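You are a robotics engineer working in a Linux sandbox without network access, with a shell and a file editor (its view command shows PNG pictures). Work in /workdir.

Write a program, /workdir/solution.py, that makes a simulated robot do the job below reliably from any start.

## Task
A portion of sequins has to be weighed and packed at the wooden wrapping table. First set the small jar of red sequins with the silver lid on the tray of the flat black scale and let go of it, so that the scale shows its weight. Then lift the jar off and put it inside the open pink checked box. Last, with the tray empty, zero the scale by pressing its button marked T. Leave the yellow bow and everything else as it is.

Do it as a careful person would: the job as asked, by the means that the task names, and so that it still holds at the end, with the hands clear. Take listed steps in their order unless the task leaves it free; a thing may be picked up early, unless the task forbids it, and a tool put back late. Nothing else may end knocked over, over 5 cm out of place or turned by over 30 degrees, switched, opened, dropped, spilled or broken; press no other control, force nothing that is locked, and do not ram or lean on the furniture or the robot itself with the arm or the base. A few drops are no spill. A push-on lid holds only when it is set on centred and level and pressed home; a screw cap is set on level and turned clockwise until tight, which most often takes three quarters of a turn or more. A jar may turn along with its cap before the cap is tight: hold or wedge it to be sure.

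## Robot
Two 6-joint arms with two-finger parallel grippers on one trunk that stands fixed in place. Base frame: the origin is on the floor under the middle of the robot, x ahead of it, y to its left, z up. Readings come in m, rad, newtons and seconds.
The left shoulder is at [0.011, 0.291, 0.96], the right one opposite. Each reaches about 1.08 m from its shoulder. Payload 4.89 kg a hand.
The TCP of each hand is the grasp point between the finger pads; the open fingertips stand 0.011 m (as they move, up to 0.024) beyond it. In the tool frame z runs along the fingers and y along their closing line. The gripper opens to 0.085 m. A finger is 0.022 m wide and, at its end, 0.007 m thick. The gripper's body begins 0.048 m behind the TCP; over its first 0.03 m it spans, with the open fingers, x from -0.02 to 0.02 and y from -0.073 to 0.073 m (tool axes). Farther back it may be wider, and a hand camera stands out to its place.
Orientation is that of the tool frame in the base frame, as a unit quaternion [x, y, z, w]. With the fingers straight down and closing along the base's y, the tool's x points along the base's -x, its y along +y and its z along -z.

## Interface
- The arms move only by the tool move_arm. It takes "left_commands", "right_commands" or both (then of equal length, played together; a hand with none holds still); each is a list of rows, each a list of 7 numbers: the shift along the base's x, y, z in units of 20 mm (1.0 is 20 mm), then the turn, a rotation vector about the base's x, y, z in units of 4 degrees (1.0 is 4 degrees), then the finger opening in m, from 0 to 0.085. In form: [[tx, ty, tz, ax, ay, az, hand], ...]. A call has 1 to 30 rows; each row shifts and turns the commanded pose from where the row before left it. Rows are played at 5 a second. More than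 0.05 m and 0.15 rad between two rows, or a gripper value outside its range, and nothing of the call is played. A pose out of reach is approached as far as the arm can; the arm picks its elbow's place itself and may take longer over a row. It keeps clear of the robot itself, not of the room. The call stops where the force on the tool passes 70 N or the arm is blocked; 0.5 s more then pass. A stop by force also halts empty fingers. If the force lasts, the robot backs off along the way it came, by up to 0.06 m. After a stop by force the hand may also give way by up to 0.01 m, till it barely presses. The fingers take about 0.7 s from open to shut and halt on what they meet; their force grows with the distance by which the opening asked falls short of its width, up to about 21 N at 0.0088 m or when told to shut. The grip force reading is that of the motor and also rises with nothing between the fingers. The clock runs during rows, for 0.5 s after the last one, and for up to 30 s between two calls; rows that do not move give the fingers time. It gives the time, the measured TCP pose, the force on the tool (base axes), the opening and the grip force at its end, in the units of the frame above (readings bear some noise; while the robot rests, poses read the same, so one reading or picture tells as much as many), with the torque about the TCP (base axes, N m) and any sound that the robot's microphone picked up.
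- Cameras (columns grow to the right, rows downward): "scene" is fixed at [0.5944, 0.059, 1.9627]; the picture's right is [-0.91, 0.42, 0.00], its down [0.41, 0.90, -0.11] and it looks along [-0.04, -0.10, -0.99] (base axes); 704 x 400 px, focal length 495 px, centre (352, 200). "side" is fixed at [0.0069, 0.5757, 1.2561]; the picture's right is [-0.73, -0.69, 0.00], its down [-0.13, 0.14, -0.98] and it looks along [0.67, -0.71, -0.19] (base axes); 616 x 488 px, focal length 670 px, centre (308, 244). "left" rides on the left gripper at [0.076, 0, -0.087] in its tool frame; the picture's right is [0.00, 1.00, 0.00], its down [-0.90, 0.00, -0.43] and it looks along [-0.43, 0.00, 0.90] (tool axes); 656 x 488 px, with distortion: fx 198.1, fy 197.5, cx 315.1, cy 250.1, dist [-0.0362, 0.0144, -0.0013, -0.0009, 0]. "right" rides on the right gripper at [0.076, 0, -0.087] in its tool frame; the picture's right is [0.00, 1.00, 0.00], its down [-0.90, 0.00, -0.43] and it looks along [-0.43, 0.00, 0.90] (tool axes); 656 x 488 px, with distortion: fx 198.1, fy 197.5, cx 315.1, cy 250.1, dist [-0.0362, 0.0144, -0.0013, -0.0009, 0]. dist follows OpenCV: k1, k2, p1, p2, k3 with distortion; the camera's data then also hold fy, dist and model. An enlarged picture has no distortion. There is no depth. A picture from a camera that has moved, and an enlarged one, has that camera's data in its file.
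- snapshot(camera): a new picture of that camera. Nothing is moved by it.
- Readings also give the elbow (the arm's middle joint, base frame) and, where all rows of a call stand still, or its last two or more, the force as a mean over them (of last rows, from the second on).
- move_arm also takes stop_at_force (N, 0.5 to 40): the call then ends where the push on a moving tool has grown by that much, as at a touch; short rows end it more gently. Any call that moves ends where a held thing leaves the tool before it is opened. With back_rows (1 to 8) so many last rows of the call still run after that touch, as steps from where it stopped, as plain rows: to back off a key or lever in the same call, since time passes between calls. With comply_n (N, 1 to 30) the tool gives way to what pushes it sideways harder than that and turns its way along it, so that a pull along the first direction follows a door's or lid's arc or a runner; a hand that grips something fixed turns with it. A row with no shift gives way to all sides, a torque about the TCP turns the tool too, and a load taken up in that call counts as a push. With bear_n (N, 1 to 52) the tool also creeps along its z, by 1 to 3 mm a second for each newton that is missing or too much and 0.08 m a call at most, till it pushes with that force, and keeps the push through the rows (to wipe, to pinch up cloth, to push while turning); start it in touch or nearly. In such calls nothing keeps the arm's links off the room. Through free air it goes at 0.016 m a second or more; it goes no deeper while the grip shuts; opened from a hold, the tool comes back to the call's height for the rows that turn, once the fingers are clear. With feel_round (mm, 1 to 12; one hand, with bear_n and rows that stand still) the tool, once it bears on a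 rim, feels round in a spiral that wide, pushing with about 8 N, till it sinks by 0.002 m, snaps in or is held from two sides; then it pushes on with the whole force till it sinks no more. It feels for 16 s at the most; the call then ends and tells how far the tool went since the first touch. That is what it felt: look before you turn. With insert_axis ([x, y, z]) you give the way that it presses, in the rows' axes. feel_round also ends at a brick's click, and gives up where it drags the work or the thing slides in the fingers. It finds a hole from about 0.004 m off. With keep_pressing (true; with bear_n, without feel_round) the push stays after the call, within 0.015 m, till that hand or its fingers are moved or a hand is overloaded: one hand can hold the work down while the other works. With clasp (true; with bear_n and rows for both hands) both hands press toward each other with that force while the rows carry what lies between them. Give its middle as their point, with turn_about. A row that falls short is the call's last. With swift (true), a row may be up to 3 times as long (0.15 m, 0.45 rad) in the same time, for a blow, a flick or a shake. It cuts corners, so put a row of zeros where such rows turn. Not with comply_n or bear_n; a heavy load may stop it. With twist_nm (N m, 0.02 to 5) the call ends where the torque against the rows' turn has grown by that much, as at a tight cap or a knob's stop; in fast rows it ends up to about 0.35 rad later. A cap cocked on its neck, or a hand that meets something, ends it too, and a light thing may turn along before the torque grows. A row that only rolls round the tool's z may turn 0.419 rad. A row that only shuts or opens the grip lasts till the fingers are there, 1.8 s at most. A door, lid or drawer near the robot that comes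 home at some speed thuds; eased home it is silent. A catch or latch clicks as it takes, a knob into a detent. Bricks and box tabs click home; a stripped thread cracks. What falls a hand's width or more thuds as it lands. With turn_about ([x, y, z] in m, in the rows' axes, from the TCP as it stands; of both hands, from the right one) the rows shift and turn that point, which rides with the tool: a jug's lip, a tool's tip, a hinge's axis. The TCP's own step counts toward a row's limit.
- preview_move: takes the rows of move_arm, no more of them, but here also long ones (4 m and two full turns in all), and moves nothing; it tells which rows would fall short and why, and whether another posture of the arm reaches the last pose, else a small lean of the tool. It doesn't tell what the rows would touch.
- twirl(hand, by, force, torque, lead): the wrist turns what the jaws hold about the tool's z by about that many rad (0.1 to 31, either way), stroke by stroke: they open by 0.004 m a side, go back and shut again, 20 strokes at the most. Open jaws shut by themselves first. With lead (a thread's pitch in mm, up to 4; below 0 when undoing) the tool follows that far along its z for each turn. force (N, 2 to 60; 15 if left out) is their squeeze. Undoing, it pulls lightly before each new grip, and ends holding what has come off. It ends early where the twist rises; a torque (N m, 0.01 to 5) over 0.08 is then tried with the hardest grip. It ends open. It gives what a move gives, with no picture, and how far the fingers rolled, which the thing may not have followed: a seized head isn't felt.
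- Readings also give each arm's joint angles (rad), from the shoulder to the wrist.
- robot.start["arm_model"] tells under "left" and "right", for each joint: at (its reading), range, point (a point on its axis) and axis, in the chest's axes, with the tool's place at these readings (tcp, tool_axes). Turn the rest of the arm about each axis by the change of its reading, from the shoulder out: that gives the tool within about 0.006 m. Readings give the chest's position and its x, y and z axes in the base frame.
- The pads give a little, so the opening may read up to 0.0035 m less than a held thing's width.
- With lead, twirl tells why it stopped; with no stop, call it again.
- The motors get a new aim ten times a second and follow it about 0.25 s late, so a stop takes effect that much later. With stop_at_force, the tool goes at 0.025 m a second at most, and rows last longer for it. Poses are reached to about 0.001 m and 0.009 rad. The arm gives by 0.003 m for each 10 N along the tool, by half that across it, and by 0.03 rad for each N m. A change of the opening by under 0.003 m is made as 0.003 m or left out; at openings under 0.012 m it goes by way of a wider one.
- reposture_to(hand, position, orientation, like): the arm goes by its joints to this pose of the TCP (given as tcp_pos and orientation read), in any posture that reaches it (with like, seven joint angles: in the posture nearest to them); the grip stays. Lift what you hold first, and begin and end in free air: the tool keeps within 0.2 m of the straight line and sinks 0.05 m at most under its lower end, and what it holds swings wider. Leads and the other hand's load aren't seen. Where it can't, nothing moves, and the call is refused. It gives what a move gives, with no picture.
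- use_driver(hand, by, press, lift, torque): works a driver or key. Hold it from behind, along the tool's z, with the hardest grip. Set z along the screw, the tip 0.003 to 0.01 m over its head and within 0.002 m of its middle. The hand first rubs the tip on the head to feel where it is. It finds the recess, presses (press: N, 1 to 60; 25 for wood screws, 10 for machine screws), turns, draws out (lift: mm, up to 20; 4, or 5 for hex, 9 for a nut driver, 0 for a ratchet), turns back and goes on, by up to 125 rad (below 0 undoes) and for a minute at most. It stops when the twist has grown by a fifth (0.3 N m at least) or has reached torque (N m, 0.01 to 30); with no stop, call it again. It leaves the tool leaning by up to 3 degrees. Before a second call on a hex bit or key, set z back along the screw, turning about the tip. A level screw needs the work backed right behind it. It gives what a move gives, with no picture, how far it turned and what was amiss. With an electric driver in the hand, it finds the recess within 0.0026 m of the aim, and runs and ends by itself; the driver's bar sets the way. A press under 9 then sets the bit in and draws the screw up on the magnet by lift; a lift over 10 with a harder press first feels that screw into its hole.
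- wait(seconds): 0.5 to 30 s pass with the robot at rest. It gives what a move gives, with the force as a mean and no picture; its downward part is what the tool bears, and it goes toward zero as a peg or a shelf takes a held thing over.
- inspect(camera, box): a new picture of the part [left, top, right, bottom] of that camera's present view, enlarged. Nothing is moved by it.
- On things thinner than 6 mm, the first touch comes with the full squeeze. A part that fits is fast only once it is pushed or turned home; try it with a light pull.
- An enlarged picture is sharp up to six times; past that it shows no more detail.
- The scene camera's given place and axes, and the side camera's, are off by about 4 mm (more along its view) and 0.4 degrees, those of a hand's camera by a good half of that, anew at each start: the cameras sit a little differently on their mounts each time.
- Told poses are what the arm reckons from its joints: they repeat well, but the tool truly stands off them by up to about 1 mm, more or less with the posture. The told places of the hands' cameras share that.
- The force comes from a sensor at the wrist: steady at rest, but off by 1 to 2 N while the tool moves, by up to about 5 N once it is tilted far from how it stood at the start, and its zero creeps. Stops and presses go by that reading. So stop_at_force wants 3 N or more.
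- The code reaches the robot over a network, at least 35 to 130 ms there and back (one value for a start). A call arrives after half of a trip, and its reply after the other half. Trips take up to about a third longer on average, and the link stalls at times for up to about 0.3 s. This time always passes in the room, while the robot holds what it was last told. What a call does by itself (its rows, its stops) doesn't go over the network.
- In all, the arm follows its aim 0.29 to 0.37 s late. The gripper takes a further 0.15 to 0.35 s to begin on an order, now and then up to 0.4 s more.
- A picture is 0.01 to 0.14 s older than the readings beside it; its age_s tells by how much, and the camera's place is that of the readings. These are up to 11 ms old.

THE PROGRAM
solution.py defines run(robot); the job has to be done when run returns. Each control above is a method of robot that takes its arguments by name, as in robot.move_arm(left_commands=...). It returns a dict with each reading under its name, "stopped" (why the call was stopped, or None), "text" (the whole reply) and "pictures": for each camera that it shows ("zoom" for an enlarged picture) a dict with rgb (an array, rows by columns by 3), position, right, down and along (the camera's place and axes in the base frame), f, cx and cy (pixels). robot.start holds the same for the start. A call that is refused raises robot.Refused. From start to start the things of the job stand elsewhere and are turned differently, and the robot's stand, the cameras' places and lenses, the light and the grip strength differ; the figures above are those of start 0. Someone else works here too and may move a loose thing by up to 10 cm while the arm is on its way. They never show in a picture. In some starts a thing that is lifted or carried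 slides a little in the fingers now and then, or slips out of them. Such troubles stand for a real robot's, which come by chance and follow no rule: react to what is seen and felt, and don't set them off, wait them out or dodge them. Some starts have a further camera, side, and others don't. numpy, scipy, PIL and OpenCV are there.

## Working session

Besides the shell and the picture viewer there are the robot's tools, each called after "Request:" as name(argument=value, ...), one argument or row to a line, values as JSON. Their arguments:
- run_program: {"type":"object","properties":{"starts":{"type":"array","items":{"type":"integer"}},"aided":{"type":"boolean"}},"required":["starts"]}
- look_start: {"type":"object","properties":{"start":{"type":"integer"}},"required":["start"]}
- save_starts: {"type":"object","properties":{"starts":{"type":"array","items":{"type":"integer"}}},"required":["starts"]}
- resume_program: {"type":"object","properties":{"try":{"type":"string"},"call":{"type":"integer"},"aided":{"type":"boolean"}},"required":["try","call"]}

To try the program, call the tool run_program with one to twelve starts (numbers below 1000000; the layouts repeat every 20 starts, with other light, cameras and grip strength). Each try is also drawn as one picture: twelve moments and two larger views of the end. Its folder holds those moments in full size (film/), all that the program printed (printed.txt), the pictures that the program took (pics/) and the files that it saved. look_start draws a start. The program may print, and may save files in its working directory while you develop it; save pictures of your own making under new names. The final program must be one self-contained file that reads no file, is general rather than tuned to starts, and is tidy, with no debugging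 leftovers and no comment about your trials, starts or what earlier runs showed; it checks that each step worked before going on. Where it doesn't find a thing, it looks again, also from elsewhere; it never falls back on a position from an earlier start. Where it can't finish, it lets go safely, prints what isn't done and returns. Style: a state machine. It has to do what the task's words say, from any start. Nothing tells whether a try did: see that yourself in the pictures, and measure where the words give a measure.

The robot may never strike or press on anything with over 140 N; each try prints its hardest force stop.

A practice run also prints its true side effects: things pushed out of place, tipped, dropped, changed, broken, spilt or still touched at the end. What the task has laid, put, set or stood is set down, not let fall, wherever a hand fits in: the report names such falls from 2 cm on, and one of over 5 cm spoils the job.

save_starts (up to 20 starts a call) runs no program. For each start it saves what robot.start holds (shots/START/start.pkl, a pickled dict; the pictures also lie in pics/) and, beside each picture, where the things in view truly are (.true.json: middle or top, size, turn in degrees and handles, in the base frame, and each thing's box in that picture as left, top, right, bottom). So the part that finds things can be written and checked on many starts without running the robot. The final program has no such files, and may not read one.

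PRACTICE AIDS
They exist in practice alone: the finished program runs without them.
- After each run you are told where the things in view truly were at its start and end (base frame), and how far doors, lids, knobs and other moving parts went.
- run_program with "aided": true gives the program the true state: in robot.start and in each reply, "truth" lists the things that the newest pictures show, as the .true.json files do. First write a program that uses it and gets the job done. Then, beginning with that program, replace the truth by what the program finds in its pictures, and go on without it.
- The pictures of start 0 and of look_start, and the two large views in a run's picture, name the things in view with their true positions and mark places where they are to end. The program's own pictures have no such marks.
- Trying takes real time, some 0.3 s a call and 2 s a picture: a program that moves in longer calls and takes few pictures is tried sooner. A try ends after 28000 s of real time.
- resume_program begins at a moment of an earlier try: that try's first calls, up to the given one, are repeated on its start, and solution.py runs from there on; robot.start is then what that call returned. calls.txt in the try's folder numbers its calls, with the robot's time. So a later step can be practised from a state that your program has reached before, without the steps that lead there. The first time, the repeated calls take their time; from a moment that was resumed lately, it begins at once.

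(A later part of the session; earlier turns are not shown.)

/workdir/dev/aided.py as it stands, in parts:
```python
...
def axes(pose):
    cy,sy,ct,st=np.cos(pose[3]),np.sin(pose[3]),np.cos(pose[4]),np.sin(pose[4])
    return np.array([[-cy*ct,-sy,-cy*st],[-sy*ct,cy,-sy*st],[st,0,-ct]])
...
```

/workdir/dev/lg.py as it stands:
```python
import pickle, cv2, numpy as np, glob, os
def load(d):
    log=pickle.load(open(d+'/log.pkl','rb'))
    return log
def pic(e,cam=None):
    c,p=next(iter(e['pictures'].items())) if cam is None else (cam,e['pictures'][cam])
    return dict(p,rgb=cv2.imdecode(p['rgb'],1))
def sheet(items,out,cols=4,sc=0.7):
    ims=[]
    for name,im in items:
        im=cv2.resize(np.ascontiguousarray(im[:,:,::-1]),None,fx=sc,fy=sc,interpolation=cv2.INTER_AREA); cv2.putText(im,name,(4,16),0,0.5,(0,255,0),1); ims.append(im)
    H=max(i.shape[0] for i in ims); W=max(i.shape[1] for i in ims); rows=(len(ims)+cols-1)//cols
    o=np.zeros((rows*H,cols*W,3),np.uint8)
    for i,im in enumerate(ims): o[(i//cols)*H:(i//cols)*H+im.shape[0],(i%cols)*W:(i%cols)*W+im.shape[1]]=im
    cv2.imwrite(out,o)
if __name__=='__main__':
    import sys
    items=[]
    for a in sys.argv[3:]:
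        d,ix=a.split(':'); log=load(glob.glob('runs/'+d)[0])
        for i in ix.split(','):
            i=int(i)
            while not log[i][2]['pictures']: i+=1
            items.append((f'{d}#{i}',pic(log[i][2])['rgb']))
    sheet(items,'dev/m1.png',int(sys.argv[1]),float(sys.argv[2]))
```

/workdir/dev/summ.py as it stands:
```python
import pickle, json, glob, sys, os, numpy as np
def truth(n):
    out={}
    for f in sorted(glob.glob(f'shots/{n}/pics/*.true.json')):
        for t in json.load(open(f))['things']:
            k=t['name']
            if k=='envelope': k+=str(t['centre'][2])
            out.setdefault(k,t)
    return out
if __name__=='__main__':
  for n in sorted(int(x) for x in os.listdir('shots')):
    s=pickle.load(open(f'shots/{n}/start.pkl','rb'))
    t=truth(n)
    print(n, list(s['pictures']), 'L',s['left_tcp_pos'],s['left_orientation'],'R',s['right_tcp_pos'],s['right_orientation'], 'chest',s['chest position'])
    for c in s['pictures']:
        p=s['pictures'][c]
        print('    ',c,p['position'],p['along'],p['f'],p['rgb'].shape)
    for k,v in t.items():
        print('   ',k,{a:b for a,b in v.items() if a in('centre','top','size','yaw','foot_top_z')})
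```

View /workdir/dev/m1.png

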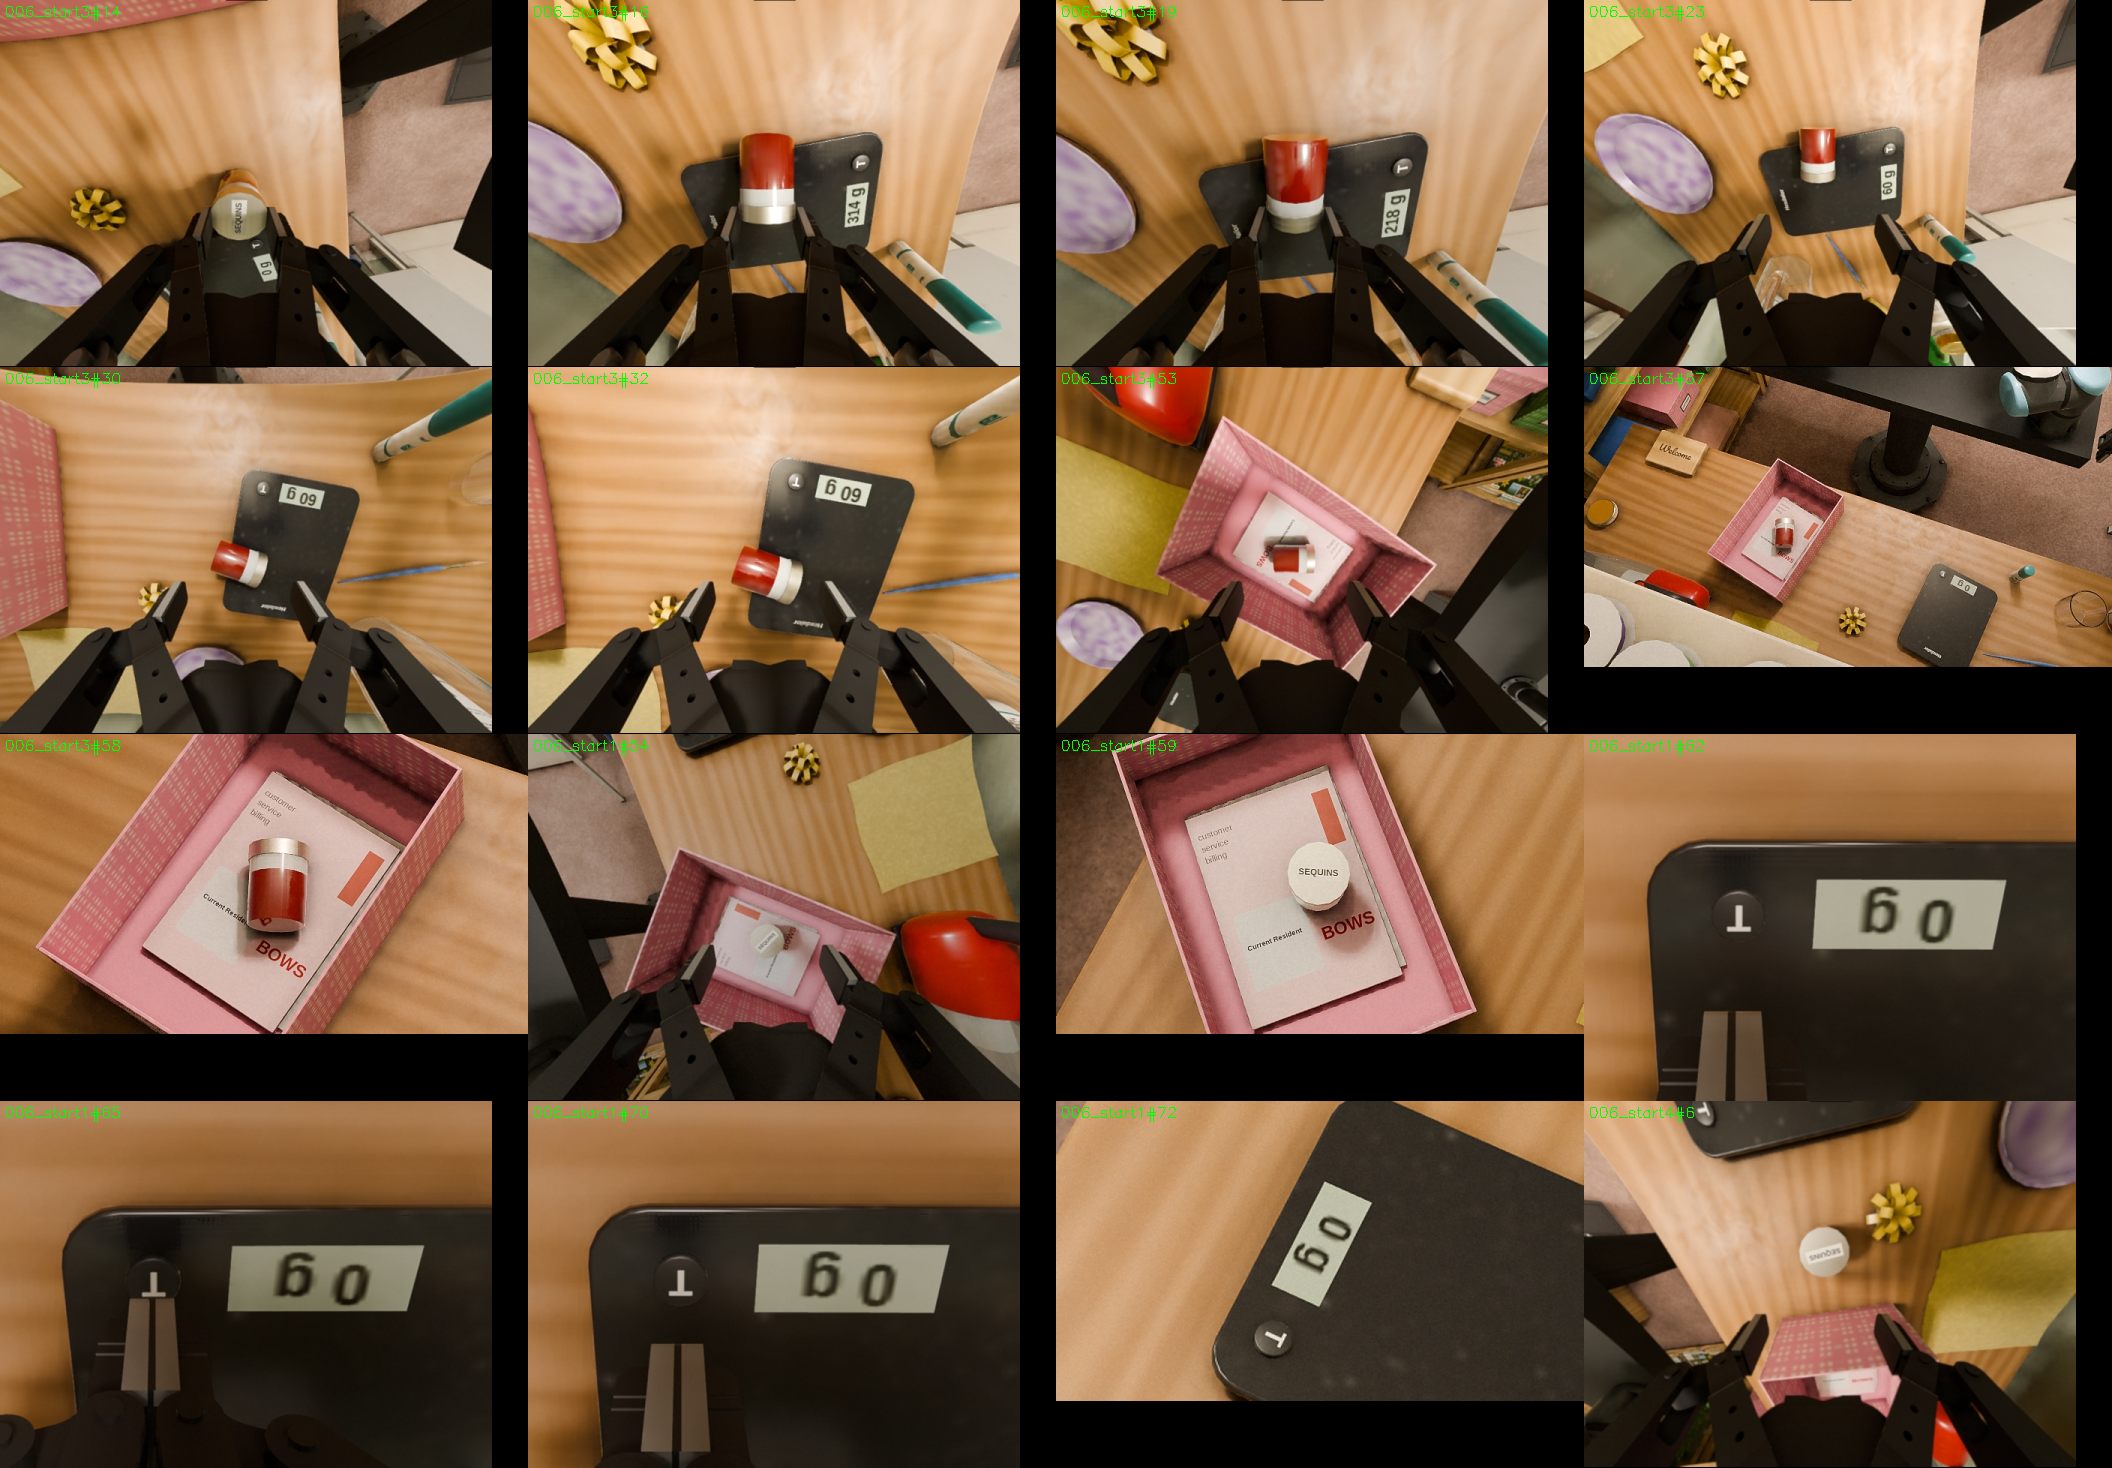

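```bash
cd /workdir && cat > dev/p0.py <<'E'
"""Weigh the jar of sequins, pack it in the pink box and zero the scale."""
from collections import namedtuple

import cv2
import numpy as np
from scipy.spatial.transform import Rotation

# Sizes of the table and of the things on it, in metres.
TABLE = 0.88
JAR_RADIUS, JAR_HEIGHT = 0.0245, 0.064
BOX_SIZE, BOX_RIM, BOX_FLOOR = (0.19, 0.28), TABLE + 0.11, TABLE + 0.011
SCALE_SIZE, TRAY, BUTTON_TOP = (0.22, 0.17), TABLE + 0.018, TABLE + 0.021
# Parts of the scale, in its own axes.
TRAY_AT, TRAY_SIZE = (0.018, 0.0), (0.146, 0.14)
DISPLAY_AT, DISPLAY_SIZE = (-0.086, 0.0), (0.024, 0.06)
BUTTON_AT = (-0.086, -0.055)


E
cat > dev/p1.py <<'E'
# ------------------------------------------------------------------ geometry

def turn(angle):
    return np.array([[np.cos(angle), -np.sin(angle)], [np.sin(angle), np.cos(angle)]])


def ramp(value, zero, one):
    return np.clip((value - zero) / (one - zero), 0, 1)


def length(vector):
    return np.linalg.norm(vector, axis=-1)


class Rect(namedtuple("Rect", "x y yaw size")):
    """A rectangle seen from above."""

    @property
    def centre(self):
        return np.array([self.x, self.y])

    def point(self, local):
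        return self.centre + np.asarray(local) @ turn(self.yaw).T

    def part(self, local, size):
        return Rect(*self.point(local), self.yaw, size)

    def corners(self):
        return self.point(np.array([[1, 1], [-1, 1], [-1, -1], [1, -1]]) * self.size / 2)

    def distance(self, xy):
        """Distance from the outline, negative inside."""
        over = np.abs((xy - self.centre) @ turn(self.yaw)) - np.array(self.size) / 2
        return length(np.maximum(over, 0)) + np.minimum(over.max(axis=-1), 0)

    def shift_from(self, other):
        return np.abs(other.distance(self.corners())).max()


class Grid:
    """A level raster; rows run along x and columns along y."""

    def __init__(self, centre, half, step):
        count = np.round(np.broadcast_to(half, 2) / step).astype(int)
        self.step, self.shape = step, tuple(2 * count + 1)
        self.origin = np.asarray(centre[:2]) - count * step
        self.xy = self.origin + step * np.moveaxis(np.indices(self.shape), 0, -1)

    def value(self, raster, xy):
        cell = np.round((xy - self.origin) / self.step).astype(int)
        cell = np.clip(cell, 0, np.array(self.shape) - 1)
        return raster[cell[..., 0], cell[..., 1]]

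    def peak(self, raster):
        cell = np.unravel_index(np.argmax(raster), self.shape)
        return float(raster[cell]), self.xy[cell]

    def hull(self, points):
        """How much of each cell the convex hull of the points covers."""
        cells = np.clip((points - self.origin) / self.step, -3000, 3000)[:, ::-1]
        cover = np.zeros(self.shape, np.uint8)
        cv2.fillConvexPoly(cover, cv2.convexHull((cells * 16).astype(np.int32)), 255, cv2.LINE_AA, 4)
        return cover / np.float32(255)


# ------------------------------------------------------------------ seeing

class Picture:
    def __init__(self, data, tool_side=False):
        self.data, self.tool_side = data, tool_side
        self.place = np.asarray(data["position"], float)

    def slopes(self, points):
        ray = points - self.place
        depth = ray @ self.data["along"]
        depth = np.where(depth > 0.01, depth, 1e-4)
        return [np.clip(ray @ self.data[axis] / depth, -3, 3) for axis in ("right", "down")]

    def pixels(self, x, y):
        k1, k2, p1, p2, k3 = self.data.get("dist", [0] * 5)
        r2 = x * x + y * y
        radial = 1 + r2 * (k1 + r2 * (k2 + r2 * k3))
        u = x * radial + 2 * p1 * x * y + p2 * (r2 + 2 * x * x)
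        v = y * radial + 2 * p2 * x * y + p1 * (r2 + 2 * y * y)
        return (self.data["cx"] + self.data["f"] * u,
                self.data["cy"] + self.data.get("fy", self.data["f"]) * v)

    def sample(self, xy, z, between_fingers=False):
        """Colours of the points xy at height z, and which of them are in view."""
        x, y = self.slopes(np.dstack([xy, np.full(xy.shape[:2], z)]))
        u, v = self.pixels(x, y)
        rgb = self.data["rgb"]
        seen = (u > 1) & (v > 1) & (u < rgb.shape[1] - 2) & (v < rgb.shape[0] - 2)
        seen &= (np.abs(x) < 2.5) & (np.abs(y) < 2.5)
        if self.tool_side and not between_fingers:
            seen &= y < -0.18 + 0.68 * np.maximum(np.abs(x) - 0.25, 0)
        colours = cv2.remap(rgb, np.float32(u), np.float32(v), cv2.INTER_LINEAR,
                            borderMode=cv2.BORDER_REPLICATE)
        return np.float32(colours), seen

    def cast(self, xy, z, onto):
        """Where the points xy at height z appear on the level `onto`."""
        return self.place[:2] + (xy - self.place[:2]) * (self.place[2] - onto) / (self.place[2] - z)


def correlate(raster, kernel):
    return cv2.filter2D(np.float32(raster), -1, np.float32(kernel), borderType=cv2.BORDER_CONSTANT)


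def tones(rgb):
    """Hue in degrees (red is 0), saturation and brightness."""
    hue, saturation, value = cv2.split(cv2.cvtColor(rgb / np.float32(255), cv2.COLOR_RGB2HSV))
    return (hue + 180) % 360 - 180, saturation, value


def lid_scores(picture, grid, z):
    """For each cell: how much a round silver lid at height z is centred there."""
    rgb, seen = picture.sample(grid.xy, z, between_fingers=True)
    smooth = cv2.GaussianBlur(np.log(rgb + 25), (0, 0), 0.9)
    gx, gy = np.gradient(smooth, axis=(0, 1))
    xx, yy, xy = (gx * gx).sum(-1), (gy * gy).sum(-1), (gx * gy).sum(-1)
    weight = seen / (xx + yy + 0.022 ** 2)
    offset = Grid((0, 0), JAR_RADIUS + 3 * grid.step, grid.step).xy
    radius, angle = length(offset), np.arctan2(offset[..., 1], offset[..., 0])
    ring = np.exp(-0.5 * ((radius - JAR_RADIUS + 0.0004) / (0.6 * grid.step)) ** 2)
    ring /= ring.sum()
    strength = np.sqrt(xx + yy)
    weight *= strength / (cv2.dilate(strength, np.ones((3, 3))) + 1e-6)
    outline = (correlate((xx - yy) * weight, ring * np.cos(2 * angle))
               + correlate(2 * xy * weight, ring * np.sin(2 * angle)))
    _, saturation, value = tones(rgb)
    disc = radius < JAR_RADIUS - 0.003
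    silver = correlate(ramp(saturation, 0.45, 0.3) * ramp(value, 0.12, 0.25) * seen, disc / disc.sum())
    return outline * ramp(silver, 0.3, 0.85)


def find_lid(picture, near, within, heights, step=0.001):
    """The best match for the lid near a place: its score and its middle."""
    best = (0.0, None)
    for z in heights:
        grid = Grid(near, within + JAR_RADIUS + 0.005, step)
        scores = lid_scores(picture, grid, z) * (length(grid.xy - near[:2]) <= within)
        score, xy = grid.peak(scores)
        if score > best[0]:
            best = (score, np.append(xy, z))
    return best


E
cat > dev/data.py <<'E'
import sys, pickle, glob, numpy as np, cv2
sys.path.insert(0,'/workdir/dev')
from lg import load, pic
from summ import truth
def code(*parts):
    g={}
    exec(''.join(open(f'/workdir/dev/{p}.py').read() for p in parts),g); return g
SHOTS=list(range(40))+list(range(1040,1060))
def shot(n):
    return pickle.load(open(f'/workdir/shots/{n}/start.pkl','rb')), truth(n)
def logged(pattern):
    for d in sorted(glob.glob('/workdir/runs/'+pattern)):
        T={}; last=None
        for i,(name,kw,e) in enumerate(load(d)):
            for t in e.get('truth') or []: T[t['name']]=t
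            if 'left_tcp_pos' in e: last=e
            if name in('snapshot','inspect'):
                yield d.split('/')[-1],i,name,kw['camera'],pic(e),dict(T),last
E
cat > dev/t_lid.py <<'E'
from data import *
g=code('p0','p1'); globals().update(g)
import time
for d,i,name,cam,p,T,last in logged('006*'):
    j=T['sequin jar']
    if cam=='scene' and name!='inspect': continue
    lid=np.array(j['centre'])+[0,0,0.032]
    if cam!='scene' and (name=='inspect' or np.linalg.norm(np.array(last[cam+'_tcp_pos'])[:2]-lid[:2])>0.08): continue
    t=time.time()
    s,q=find_lid(Picture(p,cam!='scene'),lid,0.05,lid[2]+np.arange(-0.021,0.022,0.003) if cam!='scene' else [lid[2]])
    print(d[4:],i,cam,'tilt',j['tilt'],'z%.3f'%lid[2],'dz%.3f'%(p['position'][2]-lid[2]),'score %.2f'%s,None if q is None else ((q-lid)*1000).round(0),'%.2fs'%(time.time()-t))
E
python3 dev/t_lid.py | awk '{printf "%s | ", $0; if (NR%2==0) print ""}'
```

```text
start1 6 left tilt 0 z0.944 dz0.149 score 0.79 [-3.  1.  3.] 0.14s | start1 8 left tilt 0 z0.944 dz0.110 score 0.75 [-3.  1.  3.] 0.14s | 
start1 10 left tilt 0 z0.944 dz0.060 score 0.11 [-2.  1.  3.] 0.14s | start1 12 left tilt 0 z0.944 dz0.060 score 0.04 [ 32. -22. -21.] 0.15s | 
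start1 14 left tilt 0 z0.990 dz0.059 score 0.07 [ 27. -20. -18.] 0.19s | start1 16 left tilt 0 z0.989 dz0.060 score 0.21 [-1.  1.  3.] 0.14s | 
start1 19 left tilt 0 z0.962 dz0.060 score 0.16 [-2.  1.  3.] 0.13s | start1 21 left tilt 0 z0.962 dz0.060 score 0.48 [-3.  1.  3.] 0.14s | 
start1 23 left tilt 0 z0.962 dz0.150 score 0.85 [-4.  2.  6.] 0.13s | start1 26 scene tilt 0 z0.962 dz0.975 score 0.25 [-4.  4.  0.] 0.01s | 
start1 31 right tilt 0 z0.962 dz0.174 score 0.85 [2. 0. 6.] 0.12s | start1 33 right tilt 0 z0.962 dz0.133 score 0.77 [3. 0. 6.] 0.14s | 
start1 35 right tilt 0 z0.962 dz0.084 score 0.59 [2. 0. 3.] 0.14s | start1 37 right tilt 1 z0.962 dz0.083 score 0.44 [-33.  34.  -9.] 0.14s | 
start1 39 right tilt 0 z0.990 dz0.083 score 0.48 [3. 0. 3.] 0.13s | start1 41 right tilt 0 z0.991 dz0.083 score 0.55 [3. 0. 3.] 0.14s | 
start1 43 right tilt 1 z1.080 dz0.083 score 0.53 [2. 0. 3.] 0.14s | start1 45 right tilt 1 z1.081 dz0.082 score 0.54 [2. 0. 3.] 0.14s | 
start1 48 right tilt 1 z0.981 dz0.083 score 0.54 [2. 0. 3.] 0.14s | start1 50 right tilt 1 z0.955 dz0.082 score 0.57 [3. 0. 3.] 0.14s | 
start1 52 right tilt 0 z0.955 dz0.082 score 0.61 [3. 0. 3.] 0.14s | start1 54 right tilt 0 z0.955 dz0.212 score 0.48 [3. 0. 3.] 0.13s | 
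start1 59 scene tilt 0 z0.955 dz0.982 score 0.71 [-5.  4.  0.] 0.01s | start1 72 scene tilt 0 z0.955 dz0.982 score 0.00 None 0.01s | 
start14 6 left tilt 0 z0.944 dz0.151 score 0.82 [-1. -1.  0.] 0.12s | start14 8 left tilt 0 z0.944 dz0.109 score 0.80 [-2. -1.  0.] 0.12s | 
start14 10 left tilt 0 z0.944 dz0.060 score 0.68 [-2.  0.  0.] 0.12s | start14 12 left tilt 0 z0.944 dz0.060 score 0.61 [ 1. -1. -3.] 0.12s | 
start14 14 left tilt 0 z0.989 dz0.059 score 0.60 [ 1. -1. -3.] 0.12s | start14 16 left tilt 0 z0.988 dz0.061 score 0.63 [-1.  0.  0.] 0.12s | 
start14 19 left tilt 0 z0.962 dz0.060 score 0.67 [ 1.  0. -3.] 0.12s | start14 21 left tilt 0 z0.962 dz0.060 score 0.74 [-3. -1.  0.] 0.15s | 
start14 23 left tilt 0 z0.962 dz0.150 score 0.83 [-2. -1.  0.] 0.14s | start14 26 scene tilt 0 z0.962 dz1.010 score 0.08 [-31.  28.   0.] 0.01s | 
start14 31 right tilt 0 z0.962 dz0.179 score 0.82 [-1.  1.  3.] 0.12s | start14 33 right tilt 0 z0.962 dz0.138 score 0.76 [-2.  1.  0.] 0.13s | 
start14 35 right tilt 0 z0.962 dz0.088 score 0.66 [-1.  1.  0.] 0.12s | start14 37 right tilt 0 z0.962 dz0.088 score 0.75 [-1.  1.  0.] 0.12s | 
start14 39 right tilt 0 z0.989 dz0.088 score 0.73 [-1.  1.  0.] 0.12s | start14 41 right tilt 0 z0.990 dz0.088 score 0.74 [-1.  0.  0.] 0.12s | 
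start14 43 right tilt 0 z1.079 dz0.088 score 0.73 [-1.  0.  0.] 0.12s | start14 45 right tilt 0 z1.080 dz0.087 score 0.54 [-1.  1.  0.] 0.12s | 
start14 48 right tilt 0 z0.980 dz0.088 score 0.62 [-1.  1.  0.] 0.13s | start14 50 right tilt 0 z0.955 dz0.088 score 0.62 [-1.  1.  0.] 0.12s | 
start14 52 right tilt 0 z0.955 dz0.088 score 0.56 [-2.  1.  0.] 0.12s | start14 54 right tilt 0 z0.955 dz0.218 score 0.41 [-2.  1.  0.] 0.13s | 
start14 59 scene tilt 0 z0.955 dz1.017 score 0.55 [7. 3. 0.] 0.01s | start14 72 scene tilt 0 z0.955 dz1.017 score 0.00 None 0.01s | 
start16 6 left tilt 0 z0.944 dz0.165 score 0.83 [ 2. -0.  0.] 0.12s | start16 8 left tilt 0 z0.944 dz0.123 score 0.81 [ 1. -0.  0.] 0.13s | 
start16 10 left tilt 0 z0.944 dz0.073 score 0.16 [ 0. -0.  0.] 0.12s | start16 12 left tilt 0 z0.944 dz0.074 score 0.12 [-17. -47.  -9.] 0.13s | 
start16 14 left tilt 1 z0.988 dz0.074 score 0.13 [-17. -45. -18.] 0.12s | start16 16 left tilt 1 z0.962 dz0.101 score 0.50 [-26. -39. -12.] 0.13s | 
start16 19 left tilt 1 z0.962 dz0.101 score 0.50 [-21. -45.  -6.] 0.13s | start16 21 left tilt 0 z0.962 dz0.101 score 0.62 [ 1. -1.  0.] 0.12s | 
start16 23 left tilt 0 z0.962 dz0.191 score 0.86 [ 2. -1.  3.] 0.14s | start16 26 scene tilt 0 z0.962 dz0.984 score 0.72 [-4.  4.  0.] 0.01s | 
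start16 31 right tilt 0 z0.962 dz0.178 score 0.86 [-1. -2.  9.] 0.13s | start16 33 right tilt 0 z0.962 dz0.139 score 0.80 [-1. -2.  6.] 0.13s | 
start16 35 right tilt 0 z0.962 dz0.088 score 0.80 [-1. -2.  6.] 0.12s | start16 37 right tilt 0 z0.962 dz0.088 score 0.74 [-1. -1.  6.] 0.14s | 
start16 39 right tilt 0 z0.989 dz0.089 score 0.72 [-1. -1.  6.] 0.13s | start16 41 right tilt 0 z0.989 dz0.088 score 0.73 [-2. -1.  6.] 0.14s | 
start16 43 right tilt 0 z1.079 dz0.088 score 0.72 [-1. -1.  6.] 0.12s | start16 45 right tilt 0 z0.944 dz0.223 score 0.87 [-2. -3. 12.] 0.13s | Traceback (most recent call last):
  File "/workdir/dev/t_lid.py", line 8, in <module>
    if cam!='scene' and (name=='inspect' or np.linalg.norm(np.array(last[cam+'_tcp_pos'])[:2]-lid[:2])>0.08): continue
                                                                    ~~~~^^^^^^^^^^^^^^^^
KeyError: 'side_tcp_pos'
```

```bash
cd /workdir && python3 - <<'E'
import re
s=open('dev/p1.py').read()
s=s.replace('''def lid_scores(picture, grid, z):
    """For each cell: how much a round silver lid at height z is centred there."""''','''def lid_scores(picture, grid, z, by_colour):
    """For each cell: how much a round silver lid at height z is centred there."""''')
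s=s.replace('''    _, saturation, value = tones(rgb)
    disc =''','''    if not by_colour:
        return outline
    _, saturation, value = tones(rgb)
    disc =''')
s=s.replace("heights, step=0.001):","heights, step=0.001, by_colour=True):").replace("lid_scores(picture, grid, z) *","lid_scores(picture, grid, z, by_colour) *")
open('dev/p1.py','w').write(s)
E
cat > dev/t_hold.py <<'E'
from data import *
g=code('p0','p1'); globals().update(g)
for d,i,name,cam,p,T,last in logged(sys.argv[1]):
    j=T['sequin jar']
    if cam not in('left','right') or name=='inspect': continue
    tcp=np.array(last[cam+'_tcp_pos']); op=last[cam+'_opening']
    if op>0.07 or np.linalg.norm(tcp[:2]-j['centre'][:2])>0.05: continue
    lid=np.array(j['centre'])+[0,0,0.032]
    hs=tcp[2]+0.027+np.arange(0.008,-0.05,-0.002)
    r=[find_lid(Picture(p,True),tcp,0.009,[z],by_colour=False) for z in hs]
    sc=np.array([x[0] for x in r]); k=sc.argmax()
    oth=sc[np.abs(hs-hs[k])>0.011].max()
    print(d[4:],i,cam[0],'op%.4f'%op,'tilt',j['tilt'],'true %.0f'%((lid[2]-tcp[2]-0.027)*1000),'est %.0f'%((hs[k]-tcp[2]-0.027)*1000),'s %.2f/%.2f'%(sc[k],oth),((r[k][1]-lid)*1000).round(0)[:2])
E
python3 dev/t_hold.py '006*' | awk '{printf "%s | ", $0; if (NR%2==0) print ""}'
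```

```text
start1 12 l op0.0479 tilt 0 true 0 est 4 s 0.55/0.41 [-4.  1.] | start1 14 l op0.0479 tilt 0 true 1 est 4 s 0.55/0.43 [-3.  1.] | 
start1 16 l op0.0479 tilt 0 true 0 est 4 s 0.57/0.44 [-2.  1.] | start1 19 l op0.0479 tilt 0 true 1 est 4 s 0.63/0.42 [-3.  1.] | 
start1 37 r op0.0483 tilt 1 true 1 est 4 s 0.66/0.35 [ 3. -0.] | start1 39 r op0.0483 tilt 0 true 1 est 4 s 0.69/0.34 [ 2. -0.] | 
start1 41 r op0.0483 tilt 0 true 1 est 4 s 0.65/0.31 [ 2. -0.] | start1 43 r op0.0483 tilt 1 true 1 est 4 s 0.64/0.31 [ 2. -0.] | 
start1 45 r op0.0483 tilt 1 true 2 est 6 s 0.56/0.32 [2. 1.] | start1 48 r op0.0483 tilt 1 true 1 est 4 s 0.61/0.32 [ 3. -1.] | 
start1 50 r op0.0483 tilt 1 true 2 est 4 s 0.62/0.33 [ 3. -1.] | start14 12 l op0.0487 tilt 0 true -0 est -2 s 0.64/0.34 [-1. -1.] | 
start14 14 l op0.0487 tilt 0 true 0 est -2 s 0.59/0.32 [-0. -1.] | start14 16 l op0.0487 tilt 0 true -1 est -2 s 0.68/0.32 [0. 0.] | 
start14 19 l op0.0487 tilt 0 true -0 est -2 s 0.73/0.32 [ 0. -1.] | start14 37 r op0.0480 tilt 0 true 0 est 0 s 0.77/0.41 [-1.  1.] | 
start14 39 r op0.0480 tilt 0 true 0 est 0 s 0.76/0.41 [-2.  0.] | start14 41 r op0.0480 tilt 0 true 0 est 0 s 0.73/0.40 [-1.  0.] | 
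start14 43 r op0.0480 tilt 0 true 1 est -0 s 0.73/0.40 [-1.  0.] | start14 45 r op0.0480 tilt 0 true 1 est -0 s 0.55/0.33 [-1.  1.] | 
start14 48 r op0.0480 tilt 0 true 0 est 0 s 0.61/0.37 [-1.  1.] | start14 50 r op0.0480 tilt 0 true 0 est 0 s 0.63/0.38 [-1.  1.] | 
start16 12 l op0.0484 tilt 0 true -1 est -2 s 0.50/0.39 [ 2. -0.] | start16 14 l op0.0484 tilt 1 true -1 est -2 s 0.47/0.41 [ 0. -0.] | 
start16 16 l op0.0468 tilt 1 true -27 est -28 s 0.67/0.47 [0. 1.] | start16 19 l op0.0468 tilt 1 true -27 est -28 s 0.67/0.47 [0. 1.] | 
start16 37 r op0.0484 tilt 0 true -0 est 6 s 0.73/0.48 [-1. -2.] | start16 39 r op0.0484 tilt 0 true -0 est 6 s 0.72/0.44 [-1. -1.] | 
start16 41 r op0.0484 tilt 0 true 0 est 6 s 0.74/0.40 [-2. -2.] | start16 43 r op0.0484 tilt 0 true -0 est 6 s 0.70/0.39 [-1. -1.] | 
start16 64 r op0.0484 tilt 0 true -0 est 6 s 0.65/0.43 [-2.  0.] | start16 66 r op0.0484 tilt 1 true -1 est 6 s 0.63/0.43 [-1.  0.] | 
start16 68 r op0.0484 tilt 1 true -1 est 6 s 0.63/0.42 [-1.  0.] | start16 70 r op0.0480 tilt 0 true 0 est 6 s 0.58/0.42 [-1.  0.] | 
start16 72 r op0.0464 tilt 0 true -1 est 4 s 0.58/0.38 [-0. -1.] | start16 75 r op0.0464 tilt 0 true -1 est 6 s 0.65/0.42 [-2.  1.] | 
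start16 77 r op0.0464 tilt 0 true -1 est 6 s 0.64/0.38 [-3. -0.] | start2 12 l op0.0466 tilt 0 true 0 est 4 s 0.66/0.46 [-1.  0.] | 
start2 14 l op0.0466 tilt 0 true 0 est 4 s 0.64/0.45 [-1.  1.] | start2 16 l op0.0466 tilt 0 true -0 est 4 s 0.60/0.45 [-1.  0.] | 
start2 19 l op0.0466 tilt 0 true -0 est 4 s 0.68/0.45 [-1.  1.] | start2 36 l op0.0488 tilt 0 true -0 est 4 s 0.78/0.44 [0. 2.] | 
start2 38 l op0.0488 tilt 0 true -0 est 4 s 0.77/0.44 [0. 2.] | start2 40 l op0.0488 tilt 0 true -1 est 4 s 0.71/0.39 [-1.  2.] | 
start2 42 l op0.0488 tilt 1 true -0 est 4 s 0.76/0.37 [-1.  2.] | start2 44 l op0.0488 tilt 0 true -0 est 4 s 0.55/0.26 [-0.  1.] | 
start2 47 l op0.0488 tilt 0 true -1 est 4 s 0.70/0.31 [-0.  2.] | start2 49 l op0.0488 tilt 0 true -1 est 4 s 0.71/0.32 [-1.  2.] | 
start3 12 l op0.0484 tilt 0 true 0 est 2 s 0.76/0.44 [-1.  2.] | start3 14 l op0.0468 tilt 1 true -43 est -40 s 0.73/0.36 [-1.  1.] | 
start3 16 l op0.0464 tilt 68 true -27 est -48 s 0.32/0.29 [ 6. 20.] | start3 19 l op0.0464 tilt 90 true -16 est -42 s 0.40/0.27 [ 8. 27.] | 
start3 36 l op0.0640 tilt 90 true -0 est -4 s 0.34/0.27 [-15.  -4.] | start3 38 l op0.0640 tilt 90 true -0 est -4 s 0.33/0.31 [-14.  -4.] | 
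start3 40 l op0.0640 tilt 90 true 0 est -10 s 0.45/0.34 [ -3. -16.] | start3 42 l op0.0640 tilt 90 true -2 est -12 s 0.33/0.33 [ -2. -17.] | 
start3 44 l op0.0640 tilt 90 true -2 est -14 s 0.29/0.26 [  6. -10.] | start3 47 l op0.0640 tilt 90 true -4 est -16 s 0.36/0.31 [ 10. -12.] | 
start3 49 l op0.0640 tilt 90 true -4 est -18 s 0.40/0.36 [  6. -11.] | start4 18 l op0.0488 tilt 0 true -1 est 4 s 0.67/0.34 [ 0. -0.] | 
start4 20 l op0.0488 tilt 0 true -0 est 4 s 0.65/0.32 [ 1. -0.] | start4 22 l op0.0488 tilt 1 true -1 est 4 s 0.65/0.33 [-0. -0.] | 
start4 25 l op0.0488 tilt 0 true -0 est 4 s 0.64/0.33 [ 0. -1.] | start4 43 r op0.0481 tilt 0 true 0 est 0 s 0.72/0.34 [ 2. -0.] | 
start4 45 r op0.0481 tilt 1 true 0 est 0 s 0.71/0.36 [ 2. -0.] | start4 47 r op0.0474 tilt 1 true -27 est -28 s 0.66/0.49 [ 2. -0.] | 
start4 49 r op0.0462 tilt 1 true -28 est -30 s 0.64/0.45 [2. 0.] | start4 70 r op0.0481 tilt 0 true 0 est -6 s 0.27/0.18 [0. 9.] | 
start4 72 r op0.0481 tilt 1 true 0 est -2 s 0.51/0.35 [-2. -0.] | start4 74 r op0.0481 tilt 0 true 0 est 0 s 0.49/0.35 [-1. -1.] | 
start4 76 r op0.0481 tilt 0 true 1 est -0 s 0.52/0.32 [-2. -0.] | start4 78 r op0.0481 tilt 1 true 0 est -2 s 0.55/0.41 [-1.  2.] | 
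start4 81 r op0.0481 tilt 0 true 0 est -2 s 0.56/0.40 [-0.  2.] | start4 83 r op0.0481 tilt 1 true 0 est -2 s 0.54/0.39 [0. 2.] | 
```

```bash
cd /workdir && cat >> dev/p1.py <<'E'
def woodness(rgb):
    hue, saturation, value = tones(rgb)
    return ramp(hue, 17, 23) * ramp(hue, 44, 40) * ramp(saturation, 0.3, 0.42) * ramp(value, 0.18, 0.3)


def box_evidence(rgb):
    """+1 on the box's pink, -1 on what is brown, 0 on anything else."""
    hue, saturation, value = tones(rgb)
    coloured = ramp(saturation, 0.12, 0.22) * ramp(value, 0.12, 0.2)
    pink = ramp(hue, -35, -22) * ramp(hue, 14, 8) * ramp(saturation, 0.85, 0.75)
    return coloured * (pink - ramp(hue, 14, 22) * ramp(hue, 70, 55))


def scale_evidence(rgb):
    """+1 on what is black, -1 on wood, 0 on anything else."""
    _, saturation, value = tones(rgb)
    black = ramp(value, 0.5, 0.35) * ramp(saturation * value, 0.16, 0.1)
    return black - woodness(rgb)


WORK = Grid((0.74, 0.0), (0.3, 0.62), 0.003)


def fit_block(pictures, evidence, size, top, before=None):
    """The upright block whose outline best explains the pictures, and how well it does."""
    pictures = [p for p in pictures if p.place[2] > top + 0.05]
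    rasters = []
    for picture in pictures:
        rgb, seen = picture.sample(WORK.xy, TABLE)
        rasters.append(evidence(rgb) * seen)

    def score(place):
        block = Rect(*place, size)
        total = 0
        for picture, raster in zip(pictures, rasters):
            foot = block.corners()
            total += np.vdot(raster, WORK.hull(np.vstack([foot, picture.cast(foot, top, TABLE)])))
        return total * WORK.step ** 2 / np.prod(size)

    def climb(place):
        best, step = score(place), 0.016
        while step > 0.0009:
            trials = place + step * np.vstack([np.diag([1, 1, 8]), -np.diag([1, 1, 8])])
            scores = [score(trial) for trial in trials]
            if max(scores) > best + 0.02 * step:
                best, place = max(scores), trials[np.argmax(scores)]
            else:
                step /= 2
        return best, Rect(*place, size)

    return climb(np.array(before[:3]))


E
cat > dev/t_scene.py <<'E'
from data import *
g=code('p0','p1'); globals().update(g)
import time
ims=[]
for n in SHOTS:
    s,T=shot(n); P=Picture(s['pictures']['scene'])
    lid=np.array(T['sequin jar']['centre'])+[0,0,0.032]
    G=Grid((0.72,0),(0.25,0.6),0.002)
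    sc=lid_scores(P,G,0.944,True)
    a,xy=G.peak(sc); b,xy2=G.peak(sc*(length(G.xy-lid[:2])>0.03))
    bt=T['bow box']; B=Rect(*bt['centre'][:2],np.radians(bt['yaw']),BOX_SIZE)
    S=Rect(0.75,T['postal scale pan']['top'][1],0,SCALE_SIZE)
    t=time.time()
    sb,b2=fit_block([P],box_evidence,BOX_SIZE,BOX_RIM,Rect(B.x+0.02,B.y-0.02,B.yaw+0.1,0))
    ss,s2=fit_block([P],scale_evidence,SCALE_SIZE,TRAY,Rect(S.x+0.02,S.y-0.02,S.yaw+0.1,0))
    e=xy-lid[:2]
    print(n,'lid %.2f/%.2f'%(a,b),(e*1000).round(0),xy2.round(2),'box %.2f'%sb,((b2.centre-B.centre-e)*1000).round(0),'%.1f'%np.degrees(b2.yaw-B.yaw),'scale %.2f'%ss,((s2.centre-S.centre-e)*1000).round(0),'%.1f'%np.degrees(s2.yaw-S.yaw),'%.2fs'%(time.time()-t))
    if n in (0,2,3,9,13,14,1041,1047):
        rgb,seen=P.sample(WORK.xy,TABLE)
        ims.append(np.hstack([rgb,np.dstack([127+127*box_evidence(rgb)*seen]*3),np.dstack([127+127*scale_evidence(rgb)*seen]*3),np.dstack([255*woodness(rgb)*seen]*3)]))
cv2.imwrite('dev/m1.png',np.vstack(ims)[:,:,::-1])
E
python3 dev/t_scene.py
```

```text
0 lid 0.78/0.47 [10. -3.] [ 0.94 -0.52] box 0.82 [ 1. -2.] -0.7 scale 0.92 [3. 1.] 1.1 0.02s
1 lid 0.73/0.26 [-7.  7.] [ 0.73 -0.3 ] box 0.62 [ 0. -2.] -0.2 scale 0.82 [ 3. -2.] -0.2 0.02s
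2 lid 0.82/0.51 [-13.  -1.] [ 0.92 -0.46] box 0.32 [ 2. -2.] 0.2 scale 0.79 [ 0. -2.] -1.1 0.02s
3 lid 0.80/0.30 [-4.  9.] [0.67 0.28] box 0.79 [ 0. -0.] -0.2 scale 0.60 [5. 3.] -0.2 0.02s
4 lid 0.77/0.30 [-5.  4.] [ 0.6  -0.14] box 0.63 [ 2. -0.] 0.2 scale 0.84 [2. 3.] 3.0 0.02s
5 lid 0.79/0.26 [3. 4.] [ 0.73 -0.28] box 0.71 [ 0. -0.] 0.7 scale 0.88 [ 3. -0.] -0.7 0.02s
6 lid 0.77/0.46 [ 3. -3.] [ 0.93 -0.42] box 0.70 [-1. -0.] -0.2 scale 0.81 [5. 2.] 1.1 0.02s
7 lid 0.76/0.33 [-19.   7.] [0.65 0.21] box 0.53 [ 0. -2.] -0.7 scale 0.57 [-1. -1.] -1.6 0.02s
8 lid 0.79/0.29 [-2. -1.] [0.66 0.21] box 0.34 [ 2. -0.] -0.2 scale 0.82 [ 2. -2.] -0.2 0.02s
9 lid 0.80/0.47 [-12.  -4.] [ 0.92 -0.47] box 0.71 [-2.  1.] 0.2 scale 0.84 [ 1. -2.] 0.2 0.02s
10 lid 0.80/0.38 [ 9. -3.] [0.68 0.26] box 0.75 [-4.  1.] -0.7 scale 0.70 [ 3. -3.] 0.2 0.02s
11 lid 0.82/0.45 [7. 8.] [ 0.93 -0.4 ] box 0.70 [-1.  0.] 0.2 scale 0.86 [5. 2.] 0.2 0.02s
12 lid 0.81/0.30 [-2. -2.] [ 0.62 -0.17] box 0.80 [1. 1.] 1.1 scale 0.81 [-2.  1.] -1.1 0.03s
13 lid 0.79/0.34 [ 1. -3.] [0.68 0.26] box 0.65 [1. 1.] 0.7 scale 0.77 [ 2. -1.] -0.2 0.02s
14 lid 0.76/0.41 [7. 5.] [ 0.93 -0.41] box 0.72 [ 0. -2.] 0.7 scale 0.78 [ 0. -2.] -1.6 0.02s
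15 lid 0.79/0.32 [-1. -3.] [ 0.77 -0.1 ] box 0.61 [-1.  1.] -1.1 scale 0.76 [1. 0.] 2.1 0.02s
16 lid 0.77/0.40 [-4.  4.] [ 0.93 -0.46] box 0.39 [ 2. -1.] 1.1 scale 0.84 [1. 3.] 3.0 0.03s
17 lid 0.75/0.41 [ 3. -4.] [ 0.94 -0.52] box 0.73 [ 0. -0.] 0.2 scale 0.42 [-3. -2.] 1.1 0.02s
18 lid 0.80/0.36 [ 3. -2.] [0.66 0.15] box 0.67 [0. 2.] -0.2 scale 0.64 [-3.  0.] -3.9 0.03s
19 lid 0.80/0.49 [-5.  0.] [ 0.92 -0.47] box 0.75 [-1.  1.] -0.7 scale 0.86 [ 3. -0.] 0.2 0.03s
20 lid 0.77/0.30 [-6.  5.] [ 0.71 -0.1 ] box 0.65 [ 0. -1.] -0.2 scale 0.85 [-2. -1.] -1.1 0.02s
21 lid 0.74/0.27 [-1. -9.] [ 0.74 -0.31] box 0.75 [-1.  1.] 0.2 scale 0.81 [ 2. -0.] -1.1 0.02s
22 lid 0.76/0.49 [ 3. -1.] [ 0.93 -0.47] box 0.48 [-1. -2.] 0.2 scale 0.82 [0. 3.] -1.1 0.02s
23 lid 0.79/0.30 [-4.  5.] [ 0.77 -0.15] box 0.74 [3. 2.] 0.2 scale 0.83 [1. 3.] 1.1 0.03s
24 lid 0.80/0.45 [-1.  4.] [ 0.93 -0.51] box 0.78 [ 2. -2.] 0.2 scale 0.91 [1. 2.] -0.7 0.02s
25 lid 0.76/0.31 [ -1. -10.] [ 0.74 -0.28] box 0.45 [-1. -3.] 0.2 scale 0.85 [4. 2.] 1.1 0.03s
26 lid 0.80/0.36 [-5. -7.] [ 0.73 -0.06] box 0.68 [-1.  1.] 0.2 scale 0.49 [-1.  1.] -2.1 0.02s
27 lid 0.78/0.46 [ 5. -7.] [ 0.94 -0.43] box 0.74 [ 1. -1.] 0.2 scale 0.82 [ 2. -1.] 1.1 0.02s
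28 lid 0.83/0.27 [-6. -7.] [ 0.69 -0.15] box 0.62 [2. 1.] -0.7 scale 0.85 [2. 1.] 2.1 0.03s
29 lid 0.81/0.50 [4. 0.] [ 0.93 -0.46] box 0.52 [-1.  2.] -0.7 scale 0.76 [0. 0.] 2.1 0.03s
30 lid 0.79/0.38 [1. 1.] [ 0.93 -0.58] box 1.00 [-1. -1.] -0.2 scale 0.77 [2. 3.] 1.1 0.03s
31 lid 0.74/0.38 [-1.  4.] [ 0.93 -0.41] box 0.59 [ 2. -1.] -0.2 scale 0.91 [6. 2.] 0.2 0.04s
32 lid 0.81/0.42 [ 2. -4.] [ 0.94 -0.47] box 0.69 [2. 3.] 1.6 scale 0.78 [-4.  4.] 2.1 0.03s
33 lid 0.81/0.47 [ 5. -1.] [ 0.94 -0.46] box 0.66 [2. 2.] 0.2 scale 0.76 [-1.  1.] 2.1 0.03s
34 lid 0.75/0.47 [-7.  5.] [ 0.92 -0.41] box 0.64 [2. 1.] 0.2 scale 0.46 [1. 4.] -1.1 0.03s
35 lid 0.78/0.48 [-11.  -3.] [ 0.92 -0.47] box 0.68 [3. 1.] -0.2 scale 0.88 [3. 3.] 2.1 0.02s
36 lid 0.79/0.48 [-4.  4.] [ 0.93 -0.46] box 0.68 [ 1. -0.] 0.7 scale 0.75 [-2. -0.] -1.6 0.02s
37 lid 0.79/0.30 [-1.  0.] [ 0.76 -0.31] box 0.80 [ 0. -2.] 0.2 scale 0.85 [ 1. -3.] -1.1 0.02s
38 lid 0.77/0.43 [ 3. -2.] [ 0.93 -0.47] box 0.84 [-1.  1.] 0.2 scale 0.86 [3. 0.] -0.7 0.02s
39 lid 0.78/0.37 [ 7. -4.] [ 0.68 -0.2 ] box 0.89 [-3.  1.] 0.7 scale 0.81 [3. 3.] -0.2 0.02s
1040 lid 0.80/0.38 [-8. -1.] [ 0.92 -0.52] box 0.49 [0. 0.] -0.2 scale 0.87 [ 2. -1.] 0.2 0.02s
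1041 lid 0.75/0.31 [-5. -3.] [ 0.74 -0.31] box 0.51 [ 1. -3.] 0.2 scale 0.88 [5. 1.] 1.1 0.02s
1042 lid 0.79/0.44 [ 5. -5.] [ 0.93 -0.47] box 0.61 [-2. -1.] -0.7 scale 0.66 [4. 3.] -1.6 0.02s
1043 lid 0.79/0.48 [-0.  9.] [ 0.93 -0.46] box 0.77 [1. 1.] -0.2 scale 0.88 [2. 3.] -0.7 0.03s
1044 lid 0.78/0.32 [-7.  0.] [ 0.78 -0.34] box 0.79 [ 2. -0.] 0.2 scale 0.86 [-2.  1.] 2.1 0.02s
1045 lid 0.78/0.50 [-3.  2.] [ 0.93 -0.46] box 0.63 [-2. -1.] -0.2 scale 0.80 [ 2. -1.] -1.6 0.03s
1046 lid 0.78/0.43 [ 7. -7.] [ 0.94 -0.42] box 0.77 [1. 3.] 0.2 scale 0.88 [2. 2.] 1.6 0.02s
1047 lid 0.79/0.46 [ 3. -7.] [ 0.93 -0.42] box 0.78 [ 0. -0.] 0.7 scale 0.79 [-1.  1.] -1.6 0.02s
1048 lid 0.79/0.30 [10.  5.] [ 0.7  -0.13] box 0.71 [4. 2.] 0.2 scale 0.82 [ 4. -0.] 1.1 0.03s
1049 lid 0.76/0.35 [-4.  0.] [ 0.75 -0.1 ] box 0.70 [ 2. -1.] 0.2 scale 0.88 [2. 4.] 2.1 0.02s
1050 lid 0.79/0.40 [-1.  5.] [ 0.92 -0.46] box 0.68 [ 0. -0.] -0.2 scale 0.85 [ 1. -2.] -0.7 0.03s
1051 lid 0.79/0.49 [-7. -2.] [ 0.92 -0.42] box 0.39 [-1.  1.] 0.2 scale 0.80 [ 0. -2.] -1.1 0.02s
1052 lid 0.79/0.35 [-8. -4.] [0.66 0.16] box 0.92 [1. 2.] 1.1 scale 0.82 [-2.  3.] 0.2 0.03s
1053 lid 0.77/0.35 [-3.  3.] [ 0.74 -0.23] box 0.48 [-2. -2.] -0.7 scale 0.88 [ 1. -1.] -0.2 0.03s
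1054 lid 0.79/0.52 [-5.  9.] [ 0.92 -0.4 ] box 0.63 [2. 4.] 1.1 scale 0.56 [1. 3.] -2.1 0.02s
1055 lid 0.78/0.48 [-1. -3.] [ 0.93 -0.47] box 0.72 [1. 1.] -0.2 scale 0.83 [ 2. -1.] -1.1 0.02s
1056 lid 0.78/0.35 [ 6. -2.] [ 0.94 -0.46] box 0.52 [3. 1.] 0.7 scale 0.81 [ 2. -2.] 1.1 0.02s
1057 lid 0.81/0.43 [3. 2.] [ 0.93 -0.51] box 0.62 [2. 4.] 0.2 scale 0.85 [2. 2.] -0.2 0.02s
1058 lid 0.81/0.37 [-7. -4.] [ 0.61 -0.18] box 0.73 [1. 1.] 0.2 scale 0.80 [1. 0.] -1.6 0.02s
1059 lid 0.81/0.37 [5. 0.] [0.67 0.17] box 1.00 [ 0. -0.] 0.7 scale 0.89 [1. 3.] 0.7 0.02s[ WARN:0@4.619] global loadsave.cpp:1063 imwrite_ Unsupported depth image for selected encoder is fallbacked to CV_8U.
```

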